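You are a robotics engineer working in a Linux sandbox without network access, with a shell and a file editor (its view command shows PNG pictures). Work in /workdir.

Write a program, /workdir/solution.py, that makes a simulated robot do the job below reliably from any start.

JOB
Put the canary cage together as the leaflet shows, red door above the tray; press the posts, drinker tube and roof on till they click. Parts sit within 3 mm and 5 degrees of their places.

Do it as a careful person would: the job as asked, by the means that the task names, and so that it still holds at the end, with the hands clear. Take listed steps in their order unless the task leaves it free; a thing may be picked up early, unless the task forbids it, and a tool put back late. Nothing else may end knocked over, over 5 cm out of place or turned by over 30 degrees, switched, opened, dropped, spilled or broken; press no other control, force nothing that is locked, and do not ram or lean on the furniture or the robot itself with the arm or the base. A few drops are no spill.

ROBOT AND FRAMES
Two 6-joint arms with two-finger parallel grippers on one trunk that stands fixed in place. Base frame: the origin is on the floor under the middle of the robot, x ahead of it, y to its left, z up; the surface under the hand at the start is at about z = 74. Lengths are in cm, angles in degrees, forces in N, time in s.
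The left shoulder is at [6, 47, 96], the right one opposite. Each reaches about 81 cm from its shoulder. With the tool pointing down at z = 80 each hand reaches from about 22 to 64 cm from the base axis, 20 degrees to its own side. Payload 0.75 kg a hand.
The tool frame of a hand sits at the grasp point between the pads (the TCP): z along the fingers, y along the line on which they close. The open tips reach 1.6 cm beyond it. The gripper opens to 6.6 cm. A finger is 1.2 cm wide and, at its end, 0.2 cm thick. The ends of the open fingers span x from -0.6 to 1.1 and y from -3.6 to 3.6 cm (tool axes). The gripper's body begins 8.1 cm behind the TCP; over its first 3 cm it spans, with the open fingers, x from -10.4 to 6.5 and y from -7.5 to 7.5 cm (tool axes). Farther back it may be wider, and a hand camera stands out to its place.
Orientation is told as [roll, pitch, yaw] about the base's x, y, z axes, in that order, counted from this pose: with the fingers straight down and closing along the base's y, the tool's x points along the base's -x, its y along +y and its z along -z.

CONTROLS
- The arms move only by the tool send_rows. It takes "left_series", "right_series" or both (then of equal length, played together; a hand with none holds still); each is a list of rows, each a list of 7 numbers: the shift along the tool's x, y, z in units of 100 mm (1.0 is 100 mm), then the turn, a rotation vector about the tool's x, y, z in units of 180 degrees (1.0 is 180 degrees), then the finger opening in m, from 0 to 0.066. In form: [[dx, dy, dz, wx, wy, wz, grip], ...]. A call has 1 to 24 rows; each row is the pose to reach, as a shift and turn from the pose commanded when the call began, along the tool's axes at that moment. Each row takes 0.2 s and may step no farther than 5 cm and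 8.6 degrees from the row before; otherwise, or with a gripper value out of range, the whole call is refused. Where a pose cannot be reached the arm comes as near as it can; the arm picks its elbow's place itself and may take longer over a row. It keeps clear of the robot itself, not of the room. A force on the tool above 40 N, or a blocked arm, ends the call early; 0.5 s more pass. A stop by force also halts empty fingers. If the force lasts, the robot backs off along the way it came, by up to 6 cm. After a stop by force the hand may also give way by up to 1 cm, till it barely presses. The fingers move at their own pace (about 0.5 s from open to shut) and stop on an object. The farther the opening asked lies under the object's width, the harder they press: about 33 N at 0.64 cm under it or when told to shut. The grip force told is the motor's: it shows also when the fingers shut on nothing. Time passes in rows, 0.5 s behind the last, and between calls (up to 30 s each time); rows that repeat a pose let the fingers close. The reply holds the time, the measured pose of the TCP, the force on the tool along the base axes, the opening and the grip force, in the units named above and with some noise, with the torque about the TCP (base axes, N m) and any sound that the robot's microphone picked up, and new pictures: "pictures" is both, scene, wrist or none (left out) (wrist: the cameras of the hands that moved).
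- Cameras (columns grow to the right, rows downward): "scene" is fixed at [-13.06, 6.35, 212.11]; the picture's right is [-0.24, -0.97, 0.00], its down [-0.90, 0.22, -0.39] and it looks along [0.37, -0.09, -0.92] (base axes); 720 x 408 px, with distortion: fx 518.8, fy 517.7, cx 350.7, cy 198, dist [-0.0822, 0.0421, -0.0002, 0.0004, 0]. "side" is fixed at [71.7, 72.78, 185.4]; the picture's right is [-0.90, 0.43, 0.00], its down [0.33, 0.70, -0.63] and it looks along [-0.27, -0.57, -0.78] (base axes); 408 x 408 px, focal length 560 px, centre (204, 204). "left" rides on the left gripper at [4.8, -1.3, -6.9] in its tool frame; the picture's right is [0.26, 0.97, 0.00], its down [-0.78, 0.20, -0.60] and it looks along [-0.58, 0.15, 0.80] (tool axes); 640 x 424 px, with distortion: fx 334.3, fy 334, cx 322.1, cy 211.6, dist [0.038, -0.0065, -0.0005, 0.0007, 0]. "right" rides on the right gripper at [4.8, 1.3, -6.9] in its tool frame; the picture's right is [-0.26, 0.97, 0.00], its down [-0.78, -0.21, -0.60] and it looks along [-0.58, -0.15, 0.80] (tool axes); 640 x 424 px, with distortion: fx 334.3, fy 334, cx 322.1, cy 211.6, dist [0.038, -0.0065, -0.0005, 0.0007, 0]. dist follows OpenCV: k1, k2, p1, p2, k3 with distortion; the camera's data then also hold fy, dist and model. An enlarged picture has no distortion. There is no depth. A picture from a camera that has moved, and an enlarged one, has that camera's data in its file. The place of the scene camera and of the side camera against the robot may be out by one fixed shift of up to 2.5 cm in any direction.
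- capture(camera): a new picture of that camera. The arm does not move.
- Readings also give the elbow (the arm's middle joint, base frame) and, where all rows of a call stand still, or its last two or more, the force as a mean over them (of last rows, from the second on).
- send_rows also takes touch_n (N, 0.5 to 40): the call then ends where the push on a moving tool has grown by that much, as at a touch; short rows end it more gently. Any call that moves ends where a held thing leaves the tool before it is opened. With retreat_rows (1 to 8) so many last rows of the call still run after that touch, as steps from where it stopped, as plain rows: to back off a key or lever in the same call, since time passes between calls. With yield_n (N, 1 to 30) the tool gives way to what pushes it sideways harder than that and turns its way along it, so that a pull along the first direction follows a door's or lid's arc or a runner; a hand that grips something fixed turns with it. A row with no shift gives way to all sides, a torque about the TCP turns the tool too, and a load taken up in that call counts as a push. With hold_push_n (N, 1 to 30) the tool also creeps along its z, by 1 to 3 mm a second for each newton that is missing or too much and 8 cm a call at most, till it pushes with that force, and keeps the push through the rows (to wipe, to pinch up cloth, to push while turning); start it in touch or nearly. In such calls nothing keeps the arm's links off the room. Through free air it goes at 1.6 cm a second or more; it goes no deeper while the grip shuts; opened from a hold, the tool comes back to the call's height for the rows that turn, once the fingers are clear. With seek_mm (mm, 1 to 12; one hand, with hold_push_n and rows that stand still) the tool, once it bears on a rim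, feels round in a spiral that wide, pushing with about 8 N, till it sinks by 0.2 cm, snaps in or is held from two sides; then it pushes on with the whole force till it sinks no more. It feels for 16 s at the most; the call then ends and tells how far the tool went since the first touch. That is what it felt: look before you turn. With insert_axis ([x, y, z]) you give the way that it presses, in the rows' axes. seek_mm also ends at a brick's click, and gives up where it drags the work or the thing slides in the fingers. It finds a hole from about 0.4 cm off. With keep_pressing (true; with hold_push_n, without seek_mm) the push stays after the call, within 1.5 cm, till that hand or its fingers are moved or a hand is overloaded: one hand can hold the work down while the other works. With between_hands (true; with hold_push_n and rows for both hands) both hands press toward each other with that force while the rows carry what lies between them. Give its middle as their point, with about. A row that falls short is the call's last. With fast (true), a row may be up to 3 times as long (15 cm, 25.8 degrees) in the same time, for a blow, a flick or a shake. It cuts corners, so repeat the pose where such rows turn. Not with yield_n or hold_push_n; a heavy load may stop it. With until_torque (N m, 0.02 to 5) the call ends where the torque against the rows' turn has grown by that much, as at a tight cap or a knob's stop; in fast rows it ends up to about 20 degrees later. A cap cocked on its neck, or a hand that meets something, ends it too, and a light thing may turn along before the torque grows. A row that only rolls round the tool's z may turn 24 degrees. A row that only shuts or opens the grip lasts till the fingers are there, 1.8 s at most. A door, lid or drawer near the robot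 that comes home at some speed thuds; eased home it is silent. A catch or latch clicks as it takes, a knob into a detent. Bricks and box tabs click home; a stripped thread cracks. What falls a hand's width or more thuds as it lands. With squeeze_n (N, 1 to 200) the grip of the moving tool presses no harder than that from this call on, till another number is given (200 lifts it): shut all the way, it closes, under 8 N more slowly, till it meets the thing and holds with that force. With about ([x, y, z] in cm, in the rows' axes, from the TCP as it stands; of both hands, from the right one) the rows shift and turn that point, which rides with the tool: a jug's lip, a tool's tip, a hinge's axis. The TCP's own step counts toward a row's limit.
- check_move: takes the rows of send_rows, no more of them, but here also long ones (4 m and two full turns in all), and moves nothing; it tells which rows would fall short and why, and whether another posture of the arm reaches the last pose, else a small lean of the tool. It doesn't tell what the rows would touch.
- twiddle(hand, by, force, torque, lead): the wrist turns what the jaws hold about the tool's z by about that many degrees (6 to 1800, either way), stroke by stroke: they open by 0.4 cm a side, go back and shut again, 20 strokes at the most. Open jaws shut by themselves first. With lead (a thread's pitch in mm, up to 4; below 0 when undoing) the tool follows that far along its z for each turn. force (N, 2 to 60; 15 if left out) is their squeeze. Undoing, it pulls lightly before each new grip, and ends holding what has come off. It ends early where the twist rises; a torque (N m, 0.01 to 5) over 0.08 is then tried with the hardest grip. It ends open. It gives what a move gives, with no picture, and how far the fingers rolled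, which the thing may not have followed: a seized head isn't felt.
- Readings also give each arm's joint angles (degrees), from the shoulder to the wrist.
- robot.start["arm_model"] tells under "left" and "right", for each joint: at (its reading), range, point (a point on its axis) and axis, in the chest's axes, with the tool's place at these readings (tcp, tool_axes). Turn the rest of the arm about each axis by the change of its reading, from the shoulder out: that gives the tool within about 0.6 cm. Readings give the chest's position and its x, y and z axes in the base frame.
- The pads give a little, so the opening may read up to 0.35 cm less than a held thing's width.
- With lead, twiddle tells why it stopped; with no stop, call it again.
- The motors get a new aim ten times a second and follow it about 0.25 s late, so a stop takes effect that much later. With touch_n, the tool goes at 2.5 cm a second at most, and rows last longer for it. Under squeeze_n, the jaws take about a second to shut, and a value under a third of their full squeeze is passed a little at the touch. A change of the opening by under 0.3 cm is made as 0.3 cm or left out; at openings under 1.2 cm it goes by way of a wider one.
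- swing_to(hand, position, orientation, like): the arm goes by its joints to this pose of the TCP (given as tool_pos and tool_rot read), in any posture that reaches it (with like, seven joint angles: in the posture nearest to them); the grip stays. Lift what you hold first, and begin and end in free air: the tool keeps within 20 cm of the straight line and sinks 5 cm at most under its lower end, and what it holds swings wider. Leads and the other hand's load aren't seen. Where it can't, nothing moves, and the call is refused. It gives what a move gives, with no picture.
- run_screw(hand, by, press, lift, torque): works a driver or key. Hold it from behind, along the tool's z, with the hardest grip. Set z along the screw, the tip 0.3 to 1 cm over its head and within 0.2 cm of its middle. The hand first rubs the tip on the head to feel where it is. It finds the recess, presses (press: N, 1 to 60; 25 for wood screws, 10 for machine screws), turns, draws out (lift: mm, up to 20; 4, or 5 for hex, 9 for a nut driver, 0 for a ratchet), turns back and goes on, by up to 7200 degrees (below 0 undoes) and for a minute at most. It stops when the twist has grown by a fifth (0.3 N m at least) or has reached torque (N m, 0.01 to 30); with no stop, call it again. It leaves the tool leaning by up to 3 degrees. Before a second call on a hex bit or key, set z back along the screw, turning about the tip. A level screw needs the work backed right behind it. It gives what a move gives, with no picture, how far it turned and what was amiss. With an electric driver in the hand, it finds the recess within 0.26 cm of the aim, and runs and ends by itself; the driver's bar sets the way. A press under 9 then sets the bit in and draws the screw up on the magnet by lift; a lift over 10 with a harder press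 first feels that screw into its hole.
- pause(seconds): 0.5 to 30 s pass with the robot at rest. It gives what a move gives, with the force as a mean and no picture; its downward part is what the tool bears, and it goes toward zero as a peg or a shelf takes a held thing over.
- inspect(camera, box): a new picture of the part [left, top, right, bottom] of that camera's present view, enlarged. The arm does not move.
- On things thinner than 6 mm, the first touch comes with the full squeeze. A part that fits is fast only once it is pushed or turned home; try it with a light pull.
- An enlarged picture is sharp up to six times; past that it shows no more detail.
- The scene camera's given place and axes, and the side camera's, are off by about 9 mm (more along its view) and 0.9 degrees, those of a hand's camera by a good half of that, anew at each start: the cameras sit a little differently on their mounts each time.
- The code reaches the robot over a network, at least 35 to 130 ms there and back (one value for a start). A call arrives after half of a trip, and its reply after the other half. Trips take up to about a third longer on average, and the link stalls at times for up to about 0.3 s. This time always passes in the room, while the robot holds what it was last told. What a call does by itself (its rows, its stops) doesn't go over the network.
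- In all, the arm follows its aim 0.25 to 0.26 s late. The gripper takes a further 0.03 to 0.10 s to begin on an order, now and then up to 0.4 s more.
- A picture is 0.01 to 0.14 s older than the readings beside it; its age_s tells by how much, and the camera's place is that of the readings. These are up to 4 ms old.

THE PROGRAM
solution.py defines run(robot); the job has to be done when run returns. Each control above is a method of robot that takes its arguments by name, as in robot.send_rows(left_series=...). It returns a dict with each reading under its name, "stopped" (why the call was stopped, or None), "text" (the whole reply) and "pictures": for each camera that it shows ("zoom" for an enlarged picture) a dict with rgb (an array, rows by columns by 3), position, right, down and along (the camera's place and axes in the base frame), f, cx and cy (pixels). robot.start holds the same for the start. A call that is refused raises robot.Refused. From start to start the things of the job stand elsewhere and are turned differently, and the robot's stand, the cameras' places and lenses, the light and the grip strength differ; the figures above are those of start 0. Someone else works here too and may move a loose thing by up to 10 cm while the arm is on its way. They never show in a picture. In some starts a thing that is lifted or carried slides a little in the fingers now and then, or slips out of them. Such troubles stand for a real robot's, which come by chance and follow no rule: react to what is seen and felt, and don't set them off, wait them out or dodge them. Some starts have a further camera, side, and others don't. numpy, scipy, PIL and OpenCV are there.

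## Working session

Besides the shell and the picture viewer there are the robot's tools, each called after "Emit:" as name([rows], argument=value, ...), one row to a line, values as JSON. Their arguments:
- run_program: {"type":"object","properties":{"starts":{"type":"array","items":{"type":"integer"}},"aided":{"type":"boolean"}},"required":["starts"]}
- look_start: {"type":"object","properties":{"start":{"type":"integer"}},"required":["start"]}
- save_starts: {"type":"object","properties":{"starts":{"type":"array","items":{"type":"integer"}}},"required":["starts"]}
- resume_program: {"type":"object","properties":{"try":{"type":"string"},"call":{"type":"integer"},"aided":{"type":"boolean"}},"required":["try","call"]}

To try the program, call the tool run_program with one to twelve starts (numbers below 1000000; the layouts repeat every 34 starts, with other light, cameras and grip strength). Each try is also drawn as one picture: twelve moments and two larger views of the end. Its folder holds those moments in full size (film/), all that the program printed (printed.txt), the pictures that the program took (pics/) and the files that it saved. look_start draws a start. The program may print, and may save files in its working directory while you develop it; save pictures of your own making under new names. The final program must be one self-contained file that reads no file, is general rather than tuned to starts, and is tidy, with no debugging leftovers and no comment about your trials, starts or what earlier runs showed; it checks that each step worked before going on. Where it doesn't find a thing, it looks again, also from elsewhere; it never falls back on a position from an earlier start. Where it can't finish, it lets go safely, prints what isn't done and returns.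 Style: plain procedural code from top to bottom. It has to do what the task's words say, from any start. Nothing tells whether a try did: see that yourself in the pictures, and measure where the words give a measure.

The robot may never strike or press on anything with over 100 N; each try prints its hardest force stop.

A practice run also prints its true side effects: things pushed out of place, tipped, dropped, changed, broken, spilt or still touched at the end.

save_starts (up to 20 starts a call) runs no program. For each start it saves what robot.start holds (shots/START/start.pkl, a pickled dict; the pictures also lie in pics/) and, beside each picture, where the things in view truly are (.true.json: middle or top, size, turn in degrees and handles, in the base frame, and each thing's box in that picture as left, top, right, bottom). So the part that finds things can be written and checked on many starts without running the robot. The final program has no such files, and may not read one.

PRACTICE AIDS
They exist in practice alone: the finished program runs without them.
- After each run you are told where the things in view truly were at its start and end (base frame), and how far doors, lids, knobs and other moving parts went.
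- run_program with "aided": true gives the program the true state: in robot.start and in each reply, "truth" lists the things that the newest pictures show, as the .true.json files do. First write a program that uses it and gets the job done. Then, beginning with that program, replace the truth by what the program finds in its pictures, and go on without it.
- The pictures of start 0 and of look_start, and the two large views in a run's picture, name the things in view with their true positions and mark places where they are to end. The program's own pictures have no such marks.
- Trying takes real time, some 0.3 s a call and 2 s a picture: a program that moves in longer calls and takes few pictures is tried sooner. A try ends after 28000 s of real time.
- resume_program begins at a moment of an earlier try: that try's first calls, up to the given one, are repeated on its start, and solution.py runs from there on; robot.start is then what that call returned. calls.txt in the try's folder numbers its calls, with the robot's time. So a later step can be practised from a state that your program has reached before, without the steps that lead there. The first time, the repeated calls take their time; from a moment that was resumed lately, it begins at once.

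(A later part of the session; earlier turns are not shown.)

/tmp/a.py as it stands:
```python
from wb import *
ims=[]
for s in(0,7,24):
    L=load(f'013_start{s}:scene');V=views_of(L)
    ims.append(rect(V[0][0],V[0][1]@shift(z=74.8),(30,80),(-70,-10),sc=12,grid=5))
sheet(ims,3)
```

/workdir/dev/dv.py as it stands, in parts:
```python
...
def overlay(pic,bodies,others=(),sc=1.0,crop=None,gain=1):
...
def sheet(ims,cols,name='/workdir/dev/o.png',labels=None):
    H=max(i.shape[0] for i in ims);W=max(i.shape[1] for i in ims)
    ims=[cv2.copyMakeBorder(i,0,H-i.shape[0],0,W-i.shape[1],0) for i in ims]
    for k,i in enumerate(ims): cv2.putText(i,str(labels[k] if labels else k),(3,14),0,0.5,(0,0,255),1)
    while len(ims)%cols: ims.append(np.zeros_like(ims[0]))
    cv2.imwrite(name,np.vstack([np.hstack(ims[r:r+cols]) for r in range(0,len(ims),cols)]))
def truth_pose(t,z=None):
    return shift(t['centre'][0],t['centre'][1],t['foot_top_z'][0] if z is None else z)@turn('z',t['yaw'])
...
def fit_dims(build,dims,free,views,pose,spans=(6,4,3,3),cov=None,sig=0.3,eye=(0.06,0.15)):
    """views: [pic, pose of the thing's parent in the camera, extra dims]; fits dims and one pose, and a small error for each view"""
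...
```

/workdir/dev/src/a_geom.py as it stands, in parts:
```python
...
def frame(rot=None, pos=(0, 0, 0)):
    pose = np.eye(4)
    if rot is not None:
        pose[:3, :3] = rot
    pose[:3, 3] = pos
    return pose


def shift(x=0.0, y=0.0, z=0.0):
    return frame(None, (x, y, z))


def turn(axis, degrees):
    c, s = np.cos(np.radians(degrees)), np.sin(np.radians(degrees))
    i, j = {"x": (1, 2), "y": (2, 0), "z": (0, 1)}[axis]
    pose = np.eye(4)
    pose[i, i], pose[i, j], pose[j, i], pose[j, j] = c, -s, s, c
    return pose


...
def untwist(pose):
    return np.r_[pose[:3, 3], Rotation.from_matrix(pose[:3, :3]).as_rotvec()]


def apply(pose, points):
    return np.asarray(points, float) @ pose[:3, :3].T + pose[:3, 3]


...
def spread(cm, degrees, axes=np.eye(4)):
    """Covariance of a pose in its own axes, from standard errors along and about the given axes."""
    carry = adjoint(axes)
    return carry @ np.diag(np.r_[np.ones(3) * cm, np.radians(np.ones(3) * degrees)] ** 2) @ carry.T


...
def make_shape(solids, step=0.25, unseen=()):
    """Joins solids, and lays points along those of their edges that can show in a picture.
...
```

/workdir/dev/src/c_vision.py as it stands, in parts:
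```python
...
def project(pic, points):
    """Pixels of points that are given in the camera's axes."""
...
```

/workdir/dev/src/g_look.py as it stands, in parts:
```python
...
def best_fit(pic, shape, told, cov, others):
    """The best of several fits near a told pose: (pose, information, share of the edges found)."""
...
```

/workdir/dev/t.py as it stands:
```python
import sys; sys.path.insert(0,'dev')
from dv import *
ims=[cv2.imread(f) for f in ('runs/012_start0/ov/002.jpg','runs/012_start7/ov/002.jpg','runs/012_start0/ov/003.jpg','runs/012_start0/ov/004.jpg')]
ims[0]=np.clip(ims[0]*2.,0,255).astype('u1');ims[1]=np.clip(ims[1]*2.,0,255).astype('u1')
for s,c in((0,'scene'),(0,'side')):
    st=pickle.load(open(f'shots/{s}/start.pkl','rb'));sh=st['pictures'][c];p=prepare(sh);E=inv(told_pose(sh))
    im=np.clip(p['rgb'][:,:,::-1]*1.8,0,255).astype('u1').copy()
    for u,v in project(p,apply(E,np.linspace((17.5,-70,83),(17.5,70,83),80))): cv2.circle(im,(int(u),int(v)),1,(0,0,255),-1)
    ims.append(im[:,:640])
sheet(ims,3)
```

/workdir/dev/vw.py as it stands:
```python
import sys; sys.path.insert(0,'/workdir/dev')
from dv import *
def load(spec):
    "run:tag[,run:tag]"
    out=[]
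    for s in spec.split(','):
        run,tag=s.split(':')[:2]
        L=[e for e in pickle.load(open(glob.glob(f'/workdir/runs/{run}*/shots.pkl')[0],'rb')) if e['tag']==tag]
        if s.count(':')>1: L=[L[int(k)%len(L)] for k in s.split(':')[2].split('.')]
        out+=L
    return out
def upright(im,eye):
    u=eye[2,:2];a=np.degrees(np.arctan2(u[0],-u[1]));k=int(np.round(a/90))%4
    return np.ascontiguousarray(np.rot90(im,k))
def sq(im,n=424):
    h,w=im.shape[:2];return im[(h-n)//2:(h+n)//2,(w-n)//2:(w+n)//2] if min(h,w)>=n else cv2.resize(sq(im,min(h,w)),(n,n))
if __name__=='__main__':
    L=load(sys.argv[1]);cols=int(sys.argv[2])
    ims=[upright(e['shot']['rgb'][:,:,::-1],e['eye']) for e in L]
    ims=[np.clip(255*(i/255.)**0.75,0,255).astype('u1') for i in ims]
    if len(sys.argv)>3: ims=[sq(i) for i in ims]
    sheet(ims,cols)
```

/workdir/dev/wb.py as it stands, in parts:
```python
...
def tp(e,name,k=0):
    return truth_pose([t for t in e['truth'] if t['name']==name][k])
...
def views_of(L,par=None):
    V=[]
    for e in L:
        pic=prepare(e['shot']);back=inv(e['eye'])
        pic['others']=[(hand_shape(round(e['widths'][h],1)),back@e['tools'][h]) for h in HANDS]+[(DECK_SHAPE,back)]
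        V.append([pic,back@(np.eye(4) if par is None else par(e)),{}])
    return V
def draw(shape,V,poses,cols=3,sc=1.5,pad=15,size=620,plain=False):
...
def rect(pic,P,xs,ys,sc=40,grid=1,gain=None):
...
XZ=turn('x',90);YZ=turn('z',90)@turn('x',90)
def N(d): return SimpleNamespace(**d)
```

View /workdir/dev/o.png

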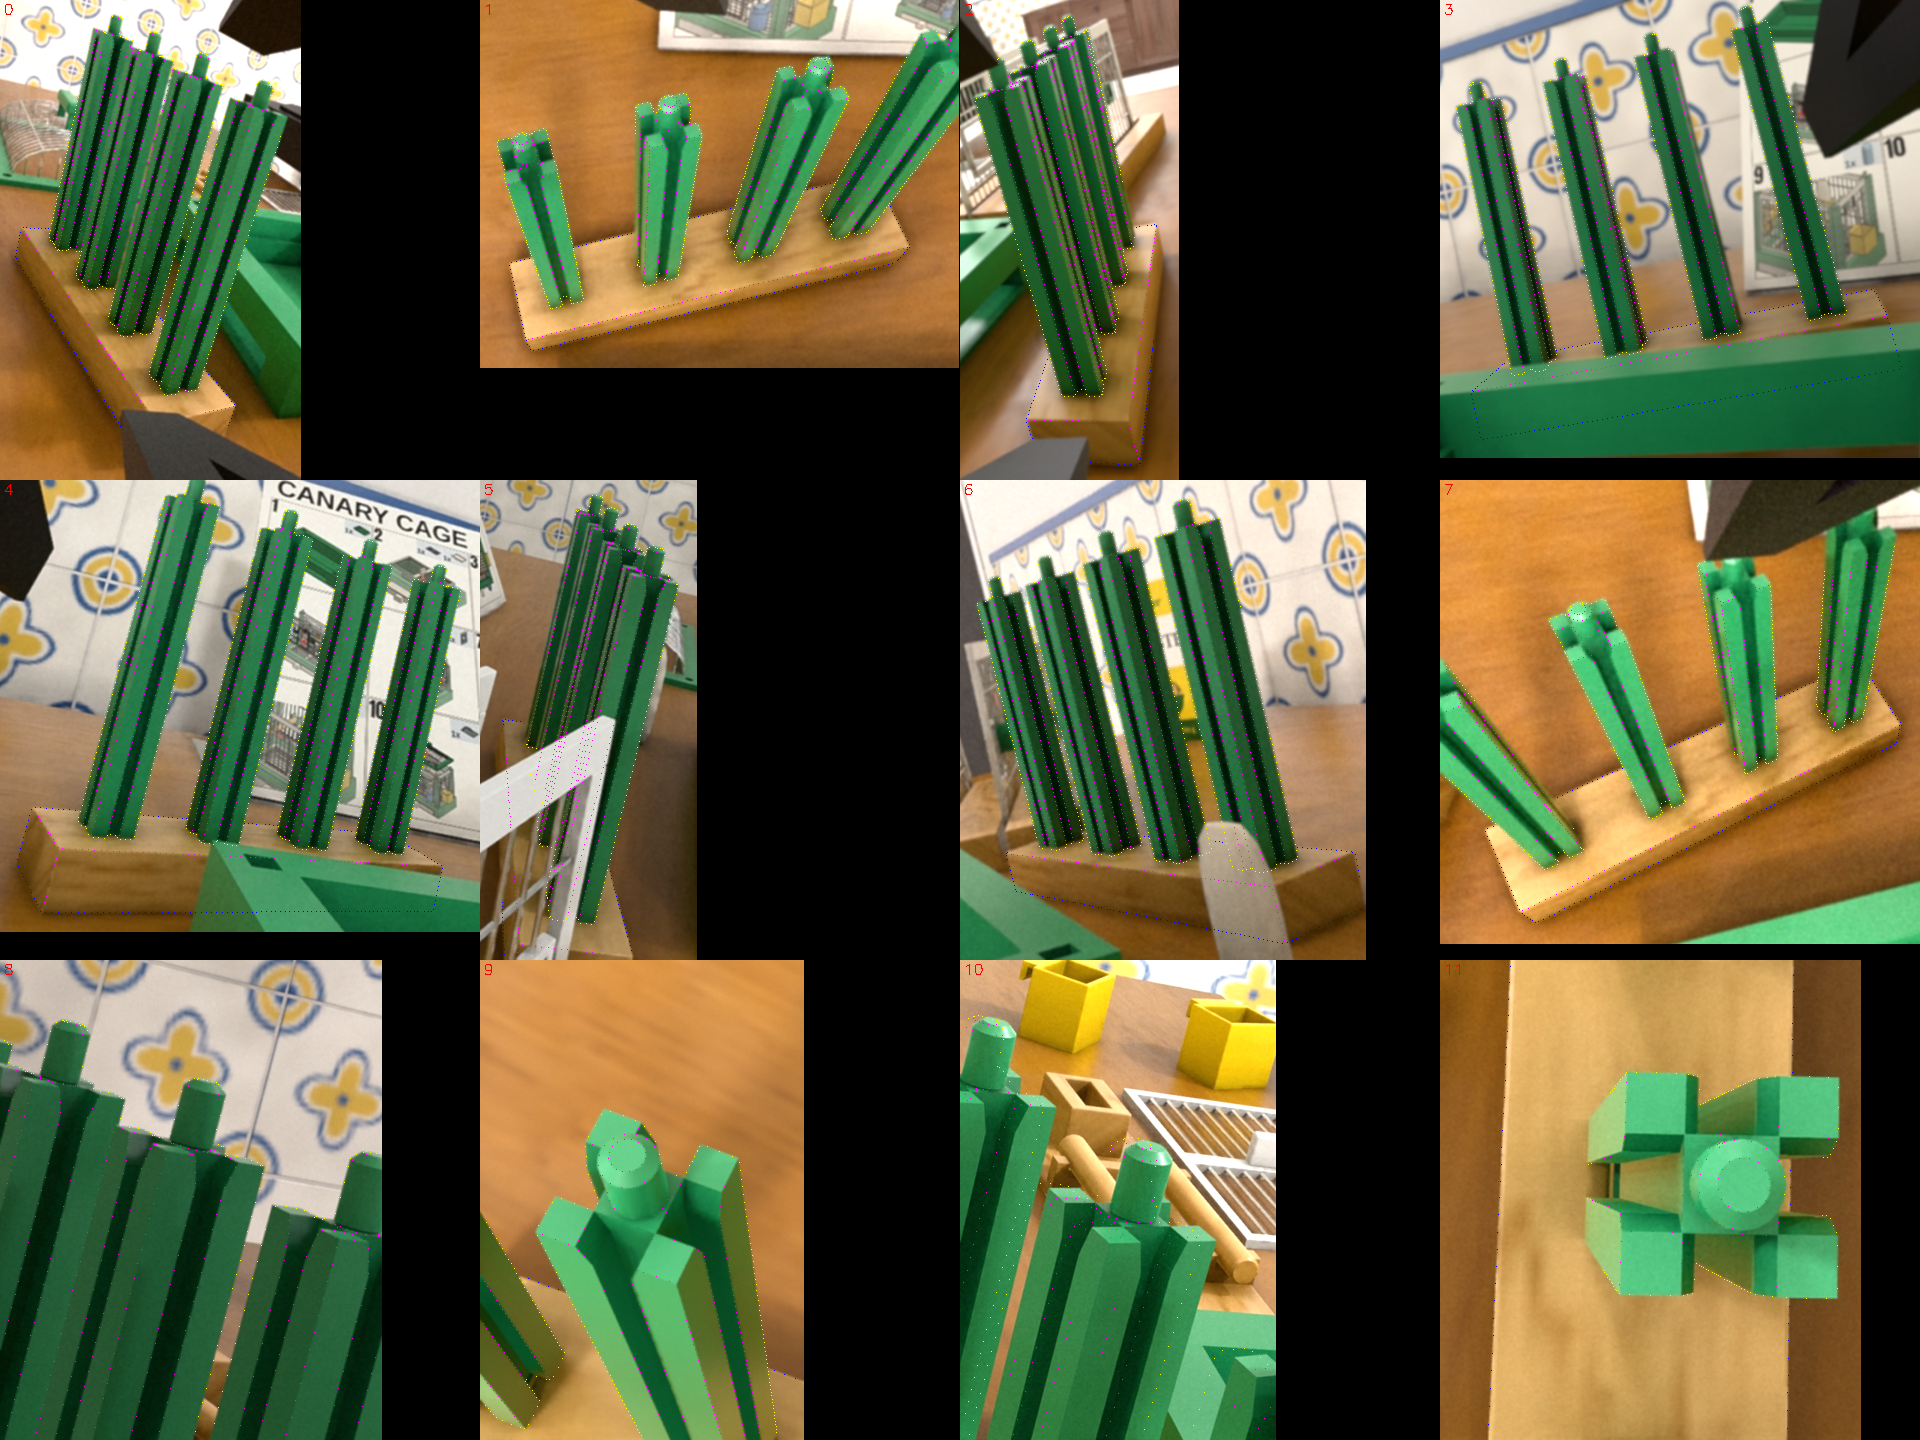

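```bash
cd /workdir/dev; cp /tmp/a.py t.py; python3 t.py && echo ok
```

```text
ok
```

View /workdir/dev/o.png

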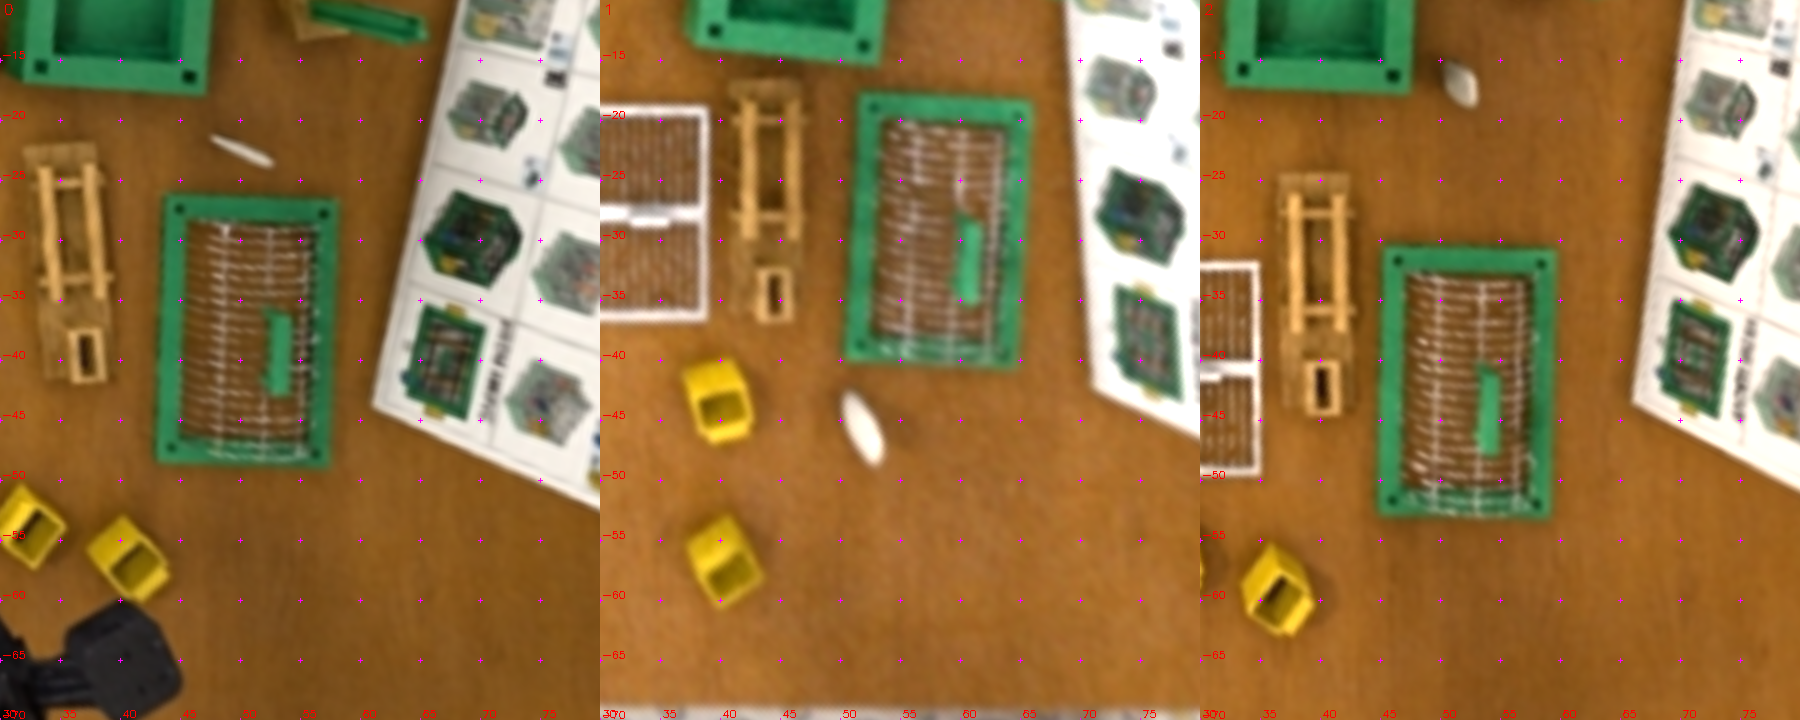

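```bash
cd /workdir/dev; cat > m_roof.py <<'E'
from wb import *
def build(d):
    d=N(d);G=GREEN
    S=[box((-d.hx,d.hx),(-d.hy,d.hy),(d.h0,d.h1),G)]
    for s in(-1,1):
        S+=[box((s*d.X,s*d.x),(-d.Y,d.Y),(0,d.t),G),box((-d.X,d.X),(s*d.Y,s*d.y),(0,d.t),G),box((s*d.l0,s*d.l1),(-d.ly,d.ly),(d.lz,d.h0),G)]
    return make_shape(S)
D=dict(X=11.2,Y=7.2,x=9.2,y=5.2,t=1.,hx=3.3,hy=.6,h0=7,h1=8,l0=2.2,l1=3,ly=.4,lz=5)
PO={0:(50.6,-37.6,88.3),7:(58.3,-29.2,87),24:(52.2,-41.9,89)}
V=[];
for s,(x,y,a) in PO.items():
    V+=views_of(load(f'013_start{s}:roof'),lambda e:shift(x,y,74)@turn('z',a))
for v in V:
    v[1]=best_fit(v[0],make_shape(build(D)['solids'][1::3]+build(D)['solids'][2::3]),v[1],spread(.3,1),v[0]['others'])[0]
if __name__=='__main__':
    D,P,C=fit_dims(build,D,list(D),V,np.eye(4),spans=(14,14,10,10,7,5,4),eye=(.2,.5),cov=spread(.1,.5),sig=.8)
    print(untwist(P));draw(build(D),V,C,4,size=480)
    pickle.dump((D,C),open('/tmp/roof.pkl','wb'))
E
python3 m_roof.py
```

```text
Traceback (most recent call last):
  File "/workdir/dev/m_roof.py", line 14, in <module>
    v[1]=best_fit(v[0],make_shape(build(D)['solids'][1::3]+build(D)['solids'][2::3]),v[1],spread(.3,1),v[0]['others'])[0]
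         ~~~~~~~~^^^^^^^^^^^^^^^^^^^^^^^^^^^^^^^^^^^^^^^^^^^^^^^^^^^^^^^^^^^^^^^^^^^^^^^^^^^^^^^^^^^^^^^^^^^^^^^^^^^^^
  File "/workdir/dev/src/g_look.py", line 40, in best_fit
    for _, start in scatter_search(pic, shape, told, cov, others):
                    ~~~~~~~~~~~~~~^^^^^^^^^^^^^^^^^^^^^^^^^^^^^^^
  File "/workdir/dev/src/c_vision.py", line 189, in scatter_search
    draws, size = np.vstack([np.zeros(6), 1.4 * state.random.normal(size=(700, 6))]), 1.0
                                                ^^^^^^^^^^^^
AttributeError: 'types.SimpleNamespace' object has no attribute 'random'
```

```bash
cd /workdir/dev; echo "state.random=np.random.default_rng(1)" >> wb.py; python3 m_roof.py
```

```text
X=11.251(0.022) Y=7.229(0.014) x=9.249(0.018) y=5.430(0.011) t=0.579(0.004) hx=3.197(0.010) hy=0.673(0.004) h0=6.745(0.015) h1=6.686(0.016) l0=2.452(0.010) l1=2.976(0.010) ly=0.358(0.005) lz=3.882(0.015) shares [0.38 0.37 0.63 0.64 0.37 0.6  0.61 0.64 0.66 0.42 0.42 0.6  0.5  0.48]
[-0.04 -0.06  0.18 -0.    0.   -0.  ]
```

View /workdir/dev/o.png

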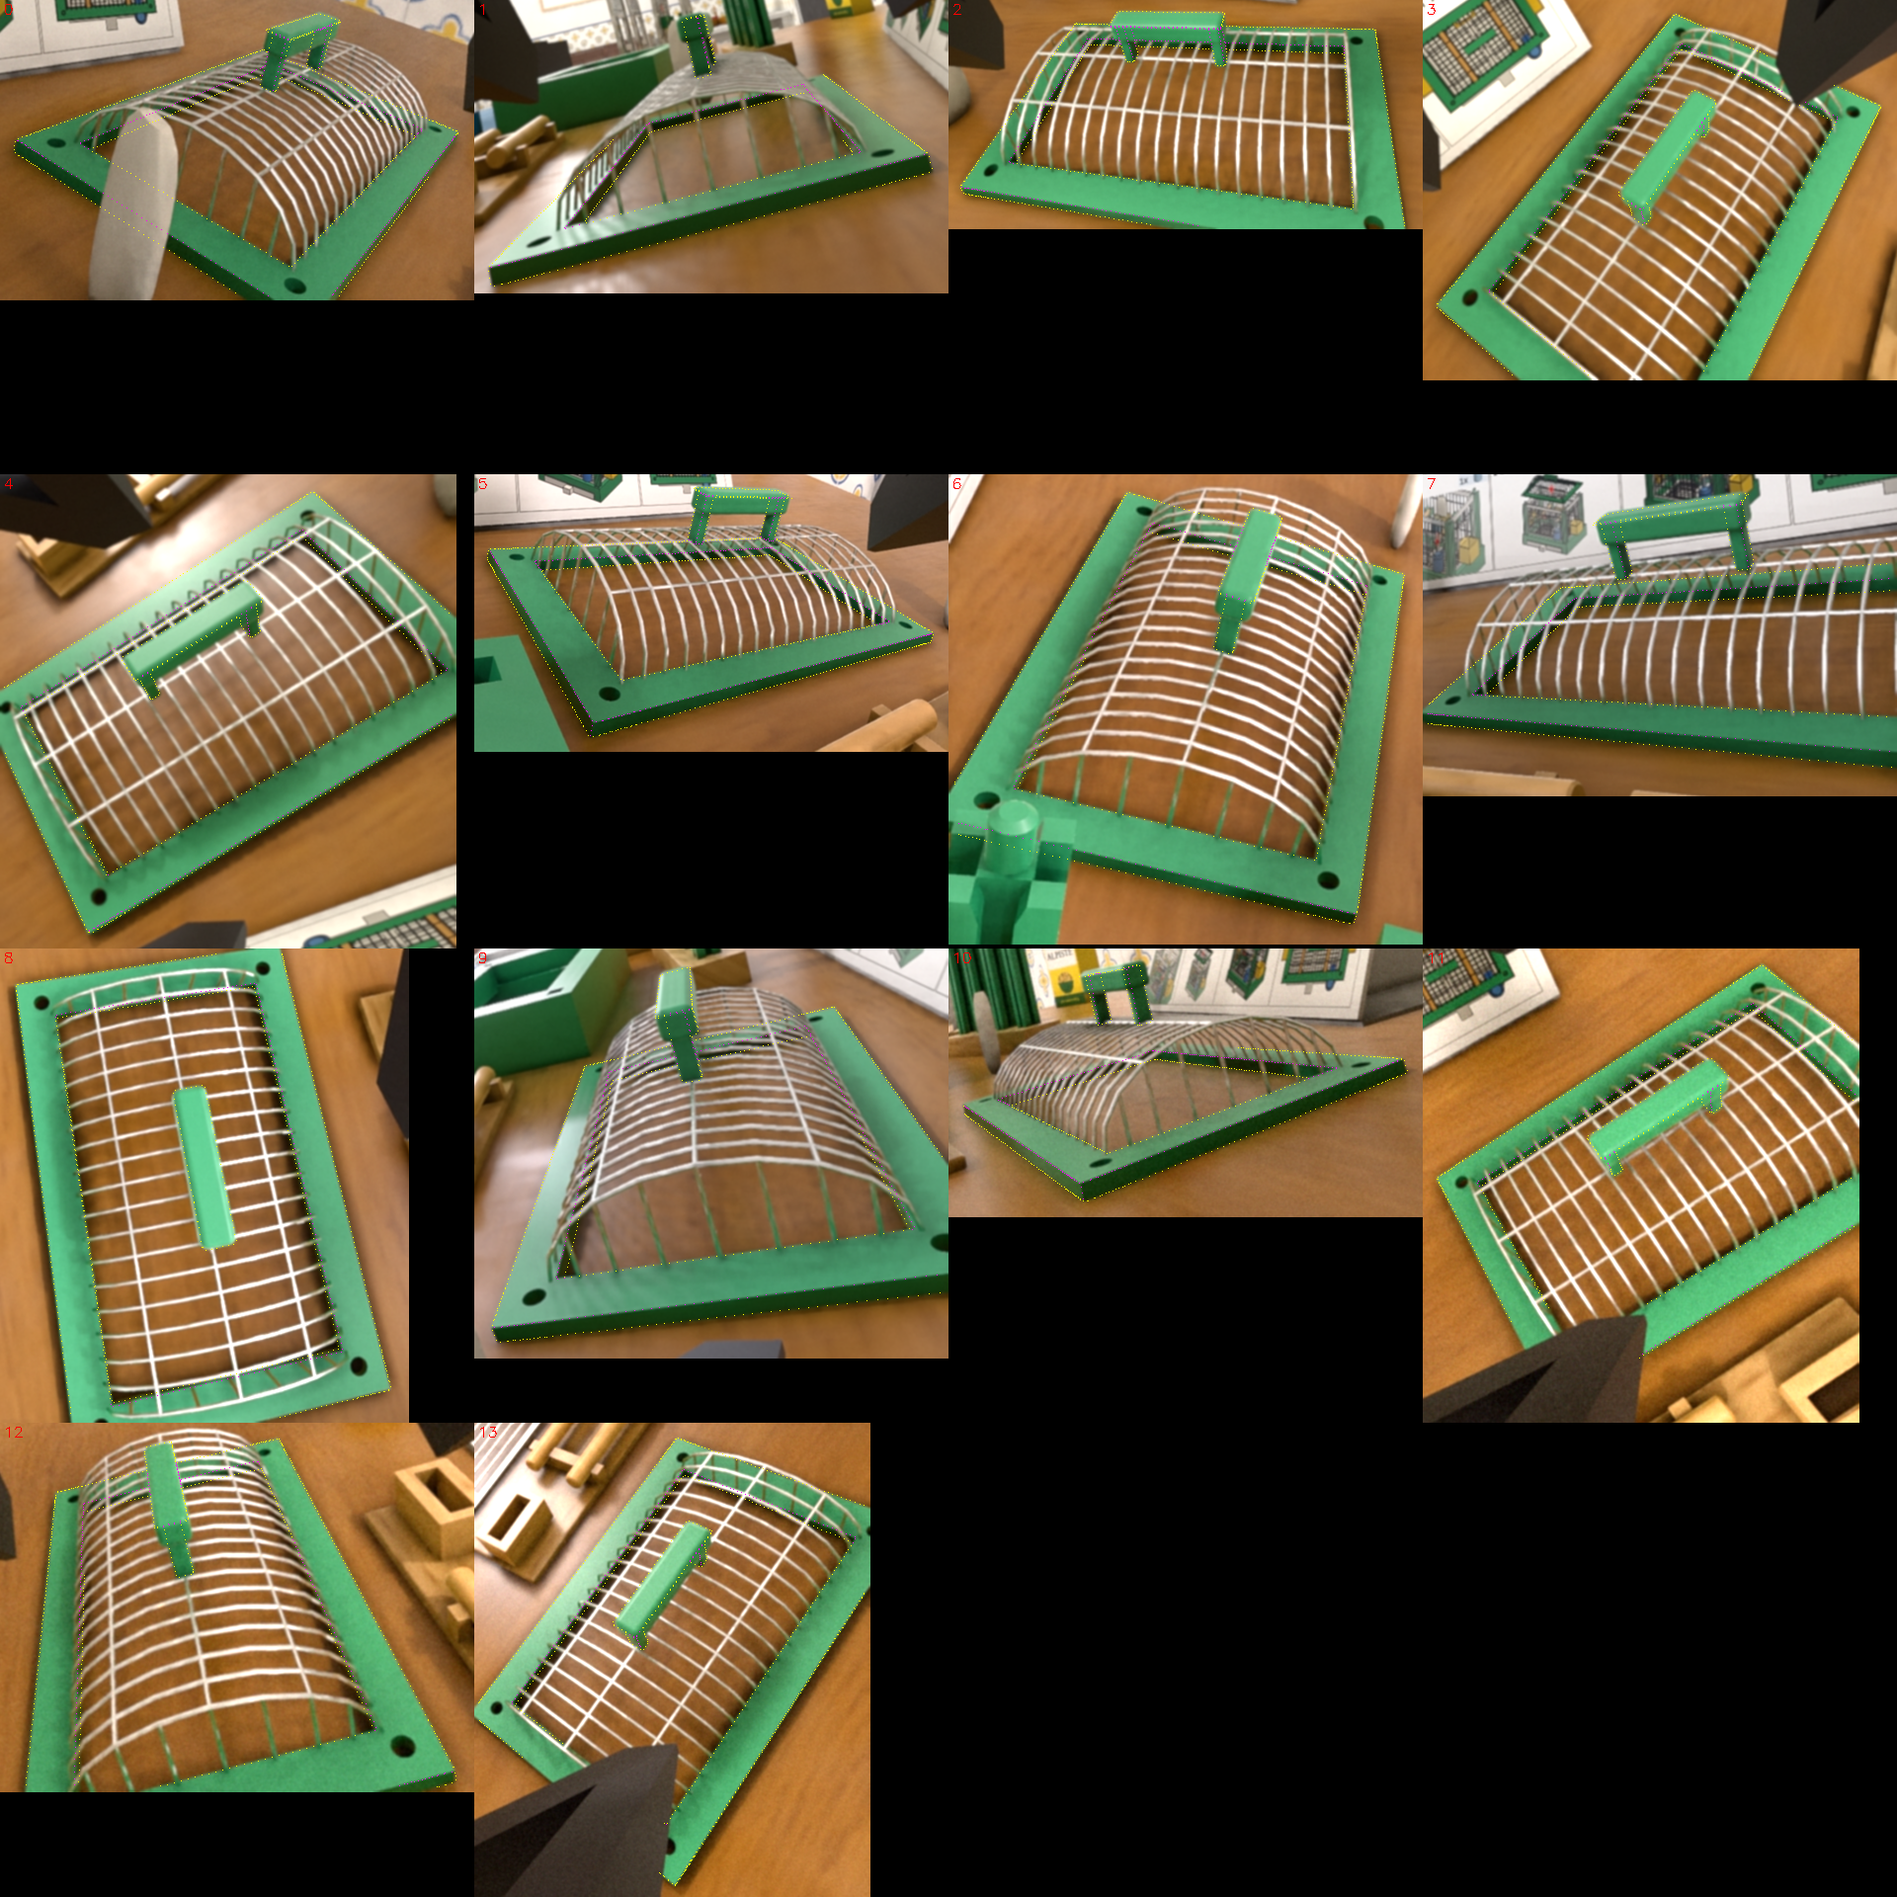

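```bash
cd /workdir/dev; sed -i 's/^D=dict.*/D=dict(X=11.2,Y=7.2,x=9.2,y=5.4,t=.6,hx=3.2,hy=.6,h0=5.7,h1=6.8,l0=2.3,l1=3,ly=.35,lz=3.9)/; s/(14,14,10,10,7,5,4)/(8,6,5,4,3)/; s/print(untwist(P));draw.*/print(untwist(P))/' m_roof.py; sed -i 's/list(D),V/[k for k in D if k not in "XY"],V/' m_roof.py; python3 m_roof.py; cat > t.py <<'E'
from m_roof import *
D,C=pickle.load(open('/tmp/roof.pkl','rb'))
ims=[]
for k,xs,ys in((12,(-12,-8),(-8,-4)),(12,(-12,-8),(4,8)),(12,(8,12),(-8,-4)),(12,(8,12),(4,8)),(6,(8,12),(4,8)),(6,(8,12),(-8,-4)),(6,(-12,-8),(4,8)),(6,(-12,-8),(-8,-4))):
    ims.append(rect(V[k][0],C[k]@shift(z=D['t']),xs,ys,sc=90,grid=.5))
for k in(5,7): ims.append(rect(V[k][0],C[k]@XZ,(-4,4),(2,8),sc=45))
for k in(9,1): ims.append(rect(V[k][0],C[k]@shift(x=9.3*np.sign(inv(C[k])[0,3]))@YZ,(-8,8),(-1,6),sc=22))
sheet(ims,4)
E
python3 t.py
```

```text
x=9.209(0.004) y=5.405(0.003) t=0.578(0.004) hx=3.095(0.007) hy=0.621(0.004) h0=5.651(0.009) h1=6.838(0.008) l0=2.451(0.010) l1=2.958(0.009) ly=0.357(0.006) lz=3.868(0.013) shares [0.4  0.38 0.65 0.69 0.42 0.64 0.61 0.7  0.63 0.42 0.45 0.64 0.51 0.53]
[ 0.01 -0.01  0.01 -0.   -0.   -0.  ]
```

View /workdir/dev/o.png

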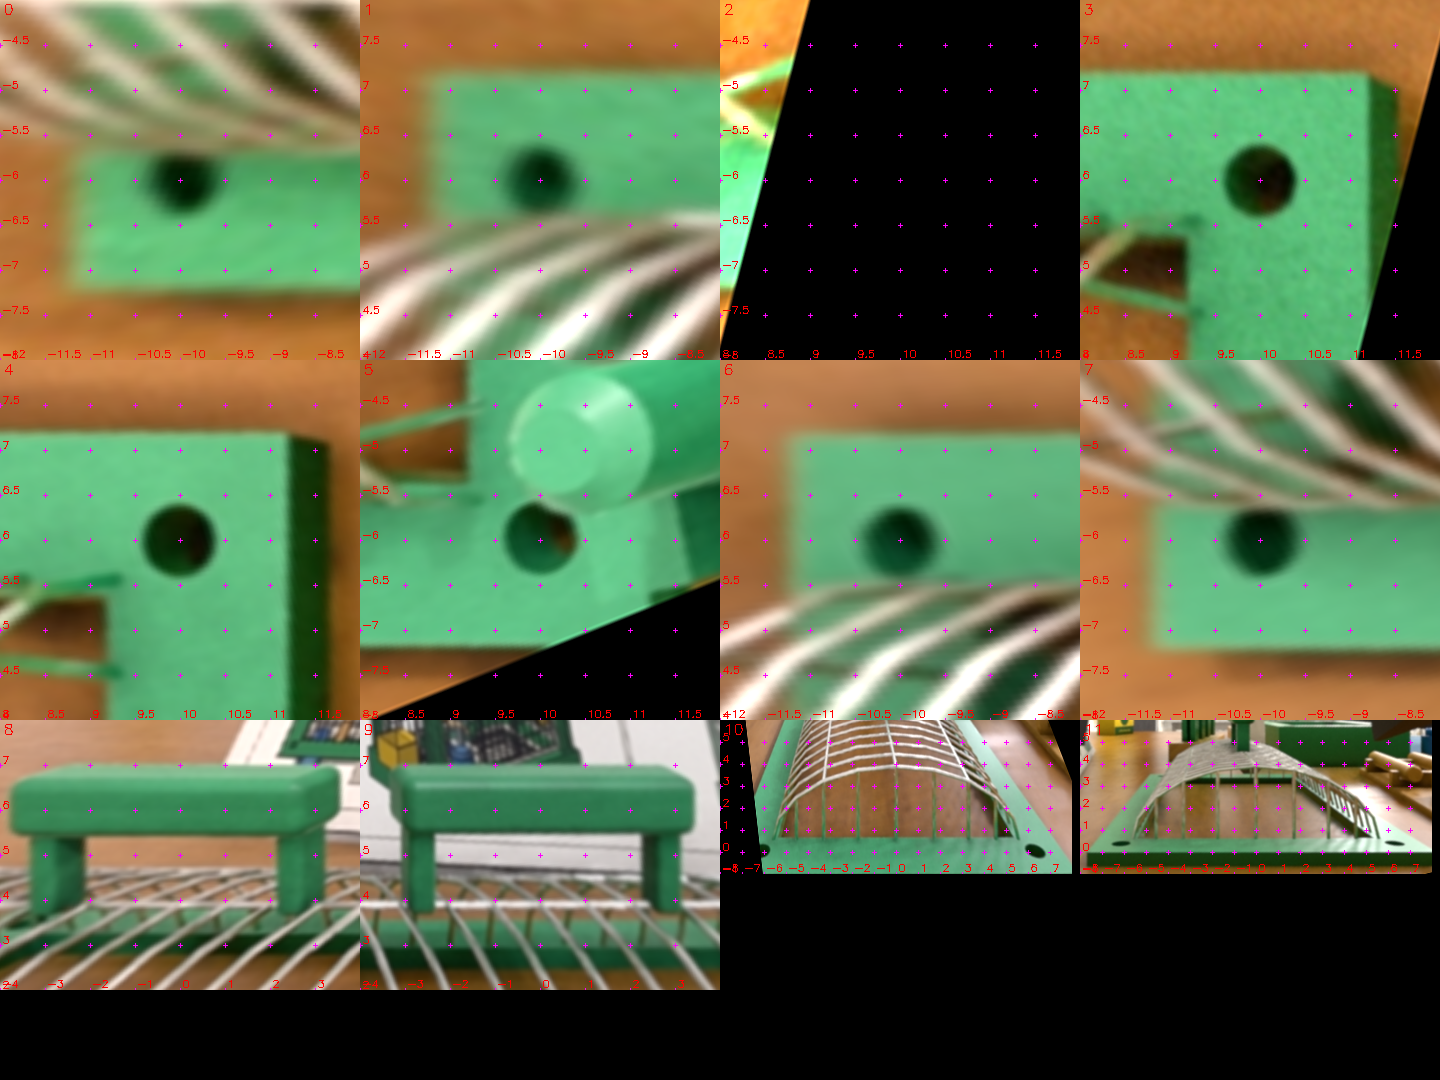

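```bash
cd /workdir/dev; cat > m_perch.py <<'E'
from wb import *
def build(d):
    d=N(d);W=WOOD
    S=[box((-d.X,d.X),(d.y0,d.y1),(0,d.t),W)]
    for s in(-1,1):
        S+=[rod([(-5.65,d.r2),(-d.l,.6),(d.l,.6),(5.65,d.r2)],W,shift(1.8*s,0,1.8)@XZ),box((-d.bx,d.bx),(s*d.b0,s*d.b1),(d.t,1.2),W),
            box((s*d.hx,s*d.ix),(d.h0,d.h1),(d.t,d.hz),W)]
        S+=[box((k*d.cx,k*d.bx),(s*d.b0,s*d.b1),(1.2,d.cz),W) for k in(-1,1)]+[box((-d.mx,d.mx),(s*d.b0,s*d.b1),(1.2,d.cz),W)]
    S+=[box((-d.hx,d.hx),(d.h0,d.h0+d.hw),(d.t,d.hz),W),box((-d.hx,d.hx),(d.h1,d.h1-d.hw),(d.t,d.hz),W)]
    return make_shape(S)
D=dict(X=3,y0=-12.5,y1=6.8,t=.6,r2=.45,l=5.5,bx=3,b0=3.6,b1=4.4,hx=1.4,ix=.6,h0=-12,h1=-7.5,hz=2.8,cx=2.45,cz=1.7,mx=1.15,hw=.6)
def par(e):
    P=[truth_pose(t,74) for t in e['truth'] if t['name']=='perch']
    return shift(*(P[0][:3,3]+P[1][:3,3])/2)@frame(P[0][:3,:3])
if __name__=='__main__':
    L=load('013_start0:perch,013_start24:perch,013_start7:perch')
    V=views_of(L,par)
    D,P,C=fit_dims(build,D,list(D),V,np.eye(4),spans=(14,14,10,7,5,4),eye=(.2,.5),cov=spread(.1,.5),sig=.5)
    print(untwist(P));draw(build(D),V,C,5,size=380)
    pickle.dump((D,C),open('/tmp/perch.pkl','wb'))
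E
python3 m_perch.py
```

```text
X=3.009(0.004) y0=-12.450(0.018) y1=6.996(0.011) t=0.550(0.004) r2=0.393(0.052) l=5.571(0.008) bx=2.994(0.005) b0=3.603(0.005) b1=4.399(0.006) hx=1.377(0.004) ix=0.603(0.005) h0=-12.182(0.017) h1=-7.797(0.011) hz=2.761(0.006) cx=2.473(0.007) cz=1.784(0.005) mx=1.140(0.007) hw=0.007(0.008) shares [0.21 0.53 0.53 0.41 0.47 0.52 0.55 0.54 0.33 0.2  0.37 0.49 0.48 0.23 0.46]
[ 0.03  0.   -0.07 -0.    0.   -0.01]
```

View /workdir/dev/o.png

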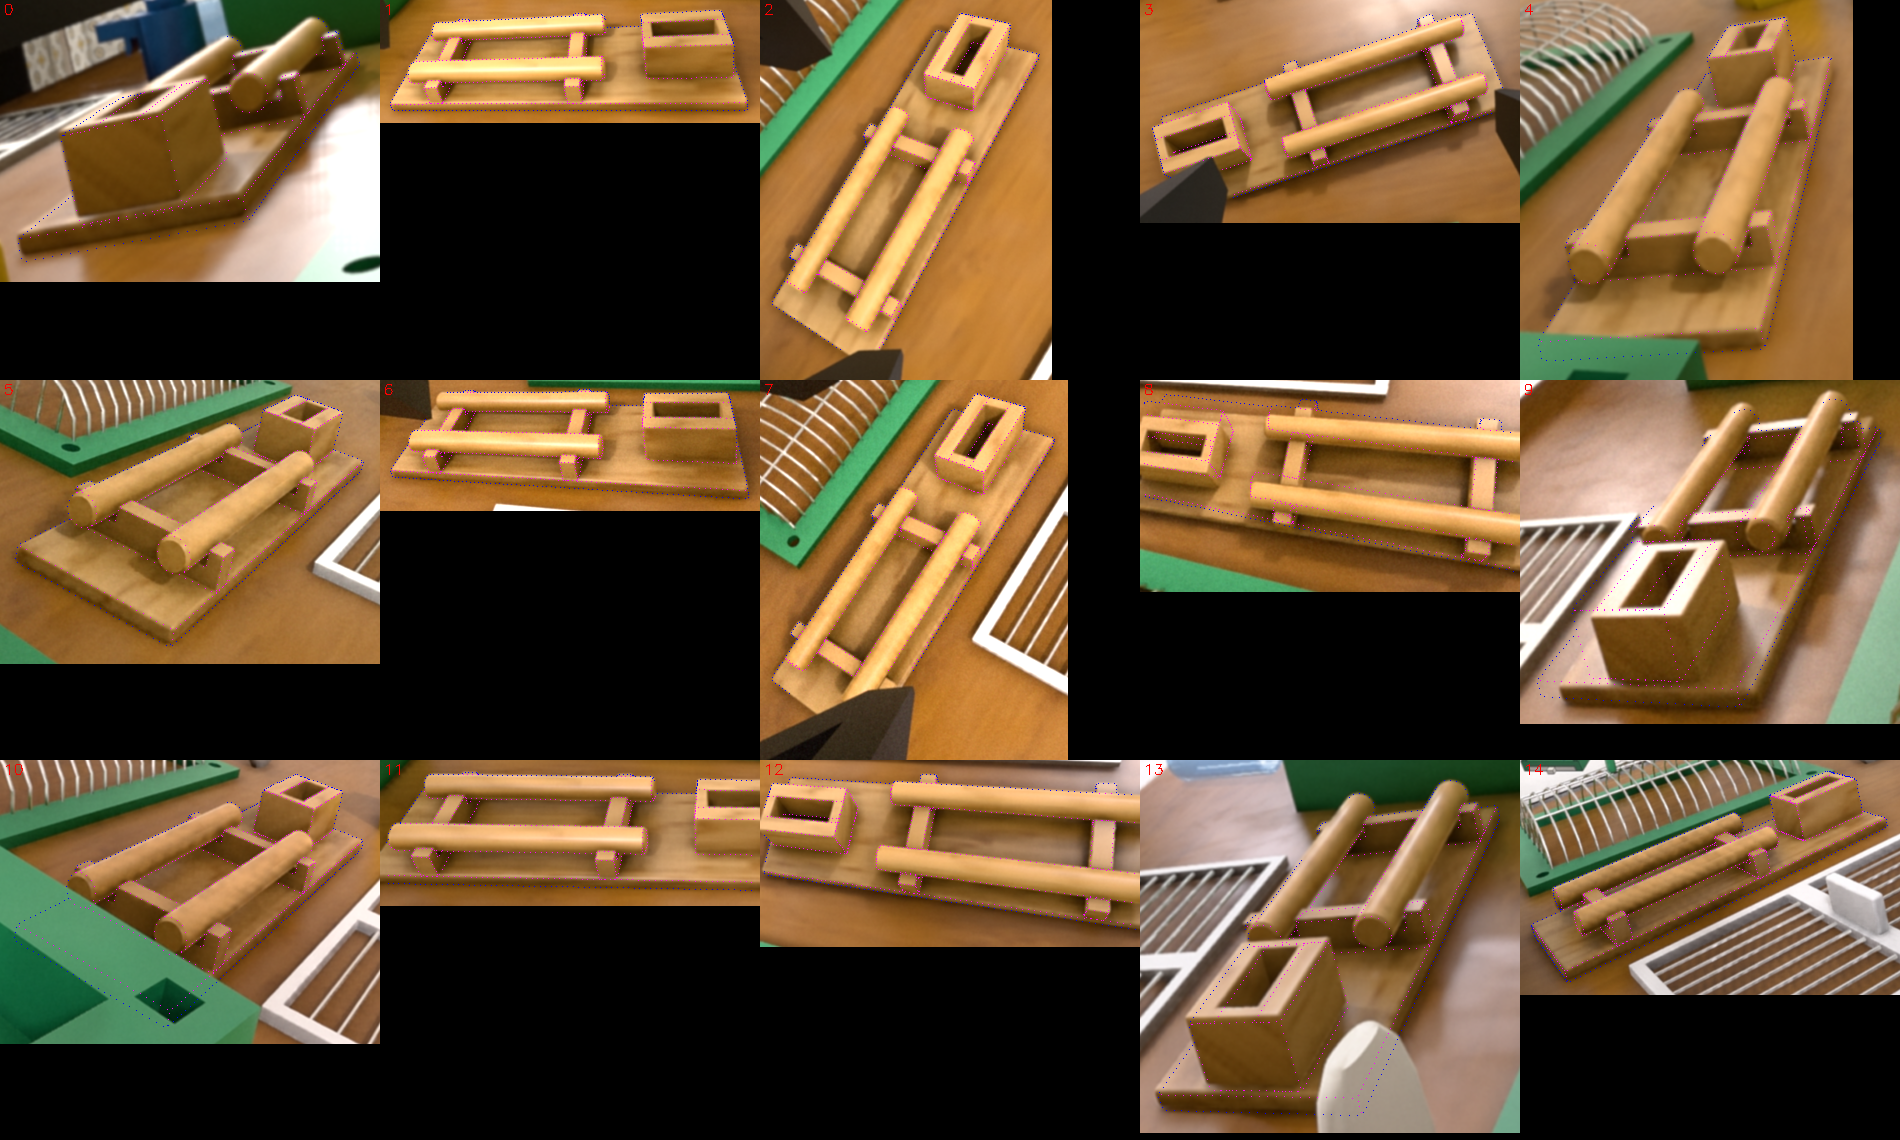

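```bash
cd /workdir/dev; cat > t.py <<'E'
from wb import *
L=load('013_start0:feeder,013_start24:feeder,013_start7:feeder')
ims=[]
for e in L:
    V=views_of([e]);pic=V[0][0]
    P=[V[0][1]@tp(e,'seed feeder',k) for k in(0,1)]
    k=int(np.argmin([norm(project(pic,apply(p,(0,0,2)))-pic['size']/2) for p in P]));P=P[k]
    c=inv(P)[:3,3];print(len(ims),k,c)
    sh=make_shape([box((-2.2,2.2),(-2,2),(0,4),YELLOW)])
    ims.append(cv2.resize(upright(sq(overlay(pic,[(sh,P)])),e['eye']),(320,320)))
sheet(ims,6)
E
python3 t.py
```

```text
0 0 [-0.47 15.71  8.42]
1 0 [15.63 16.62  4.99]
2 0 [ 6.92 -2.54 17.17]
3 0 [-9.68  8.78 13.12]
4 0 [-6.45 -3.07 17.36]
5 0 [-10.15 -26.85  13.67]
6 0 [18.11 13.69  5.05]
7 0 [ 6.3  -3.64 17.37]
8 0 [-14.57 -24.77  13.43]
9 0 [-7.88 10.28 13.16]
10 0 [ 6.59 11.29 12.71]
11 0 [-7.21 -1.59 17.61]
12 0 [ 7.53 29.76  6.34]
13 0 [17.59 -4.19 16.46]
14 0 [ 1.03 -7.34 17.57]
15 0 [-5.94  4.31 17.27]
16 0 [-10.99  18.28  10.72]
17 0 [ -5.15 -20.52  10.37]
```

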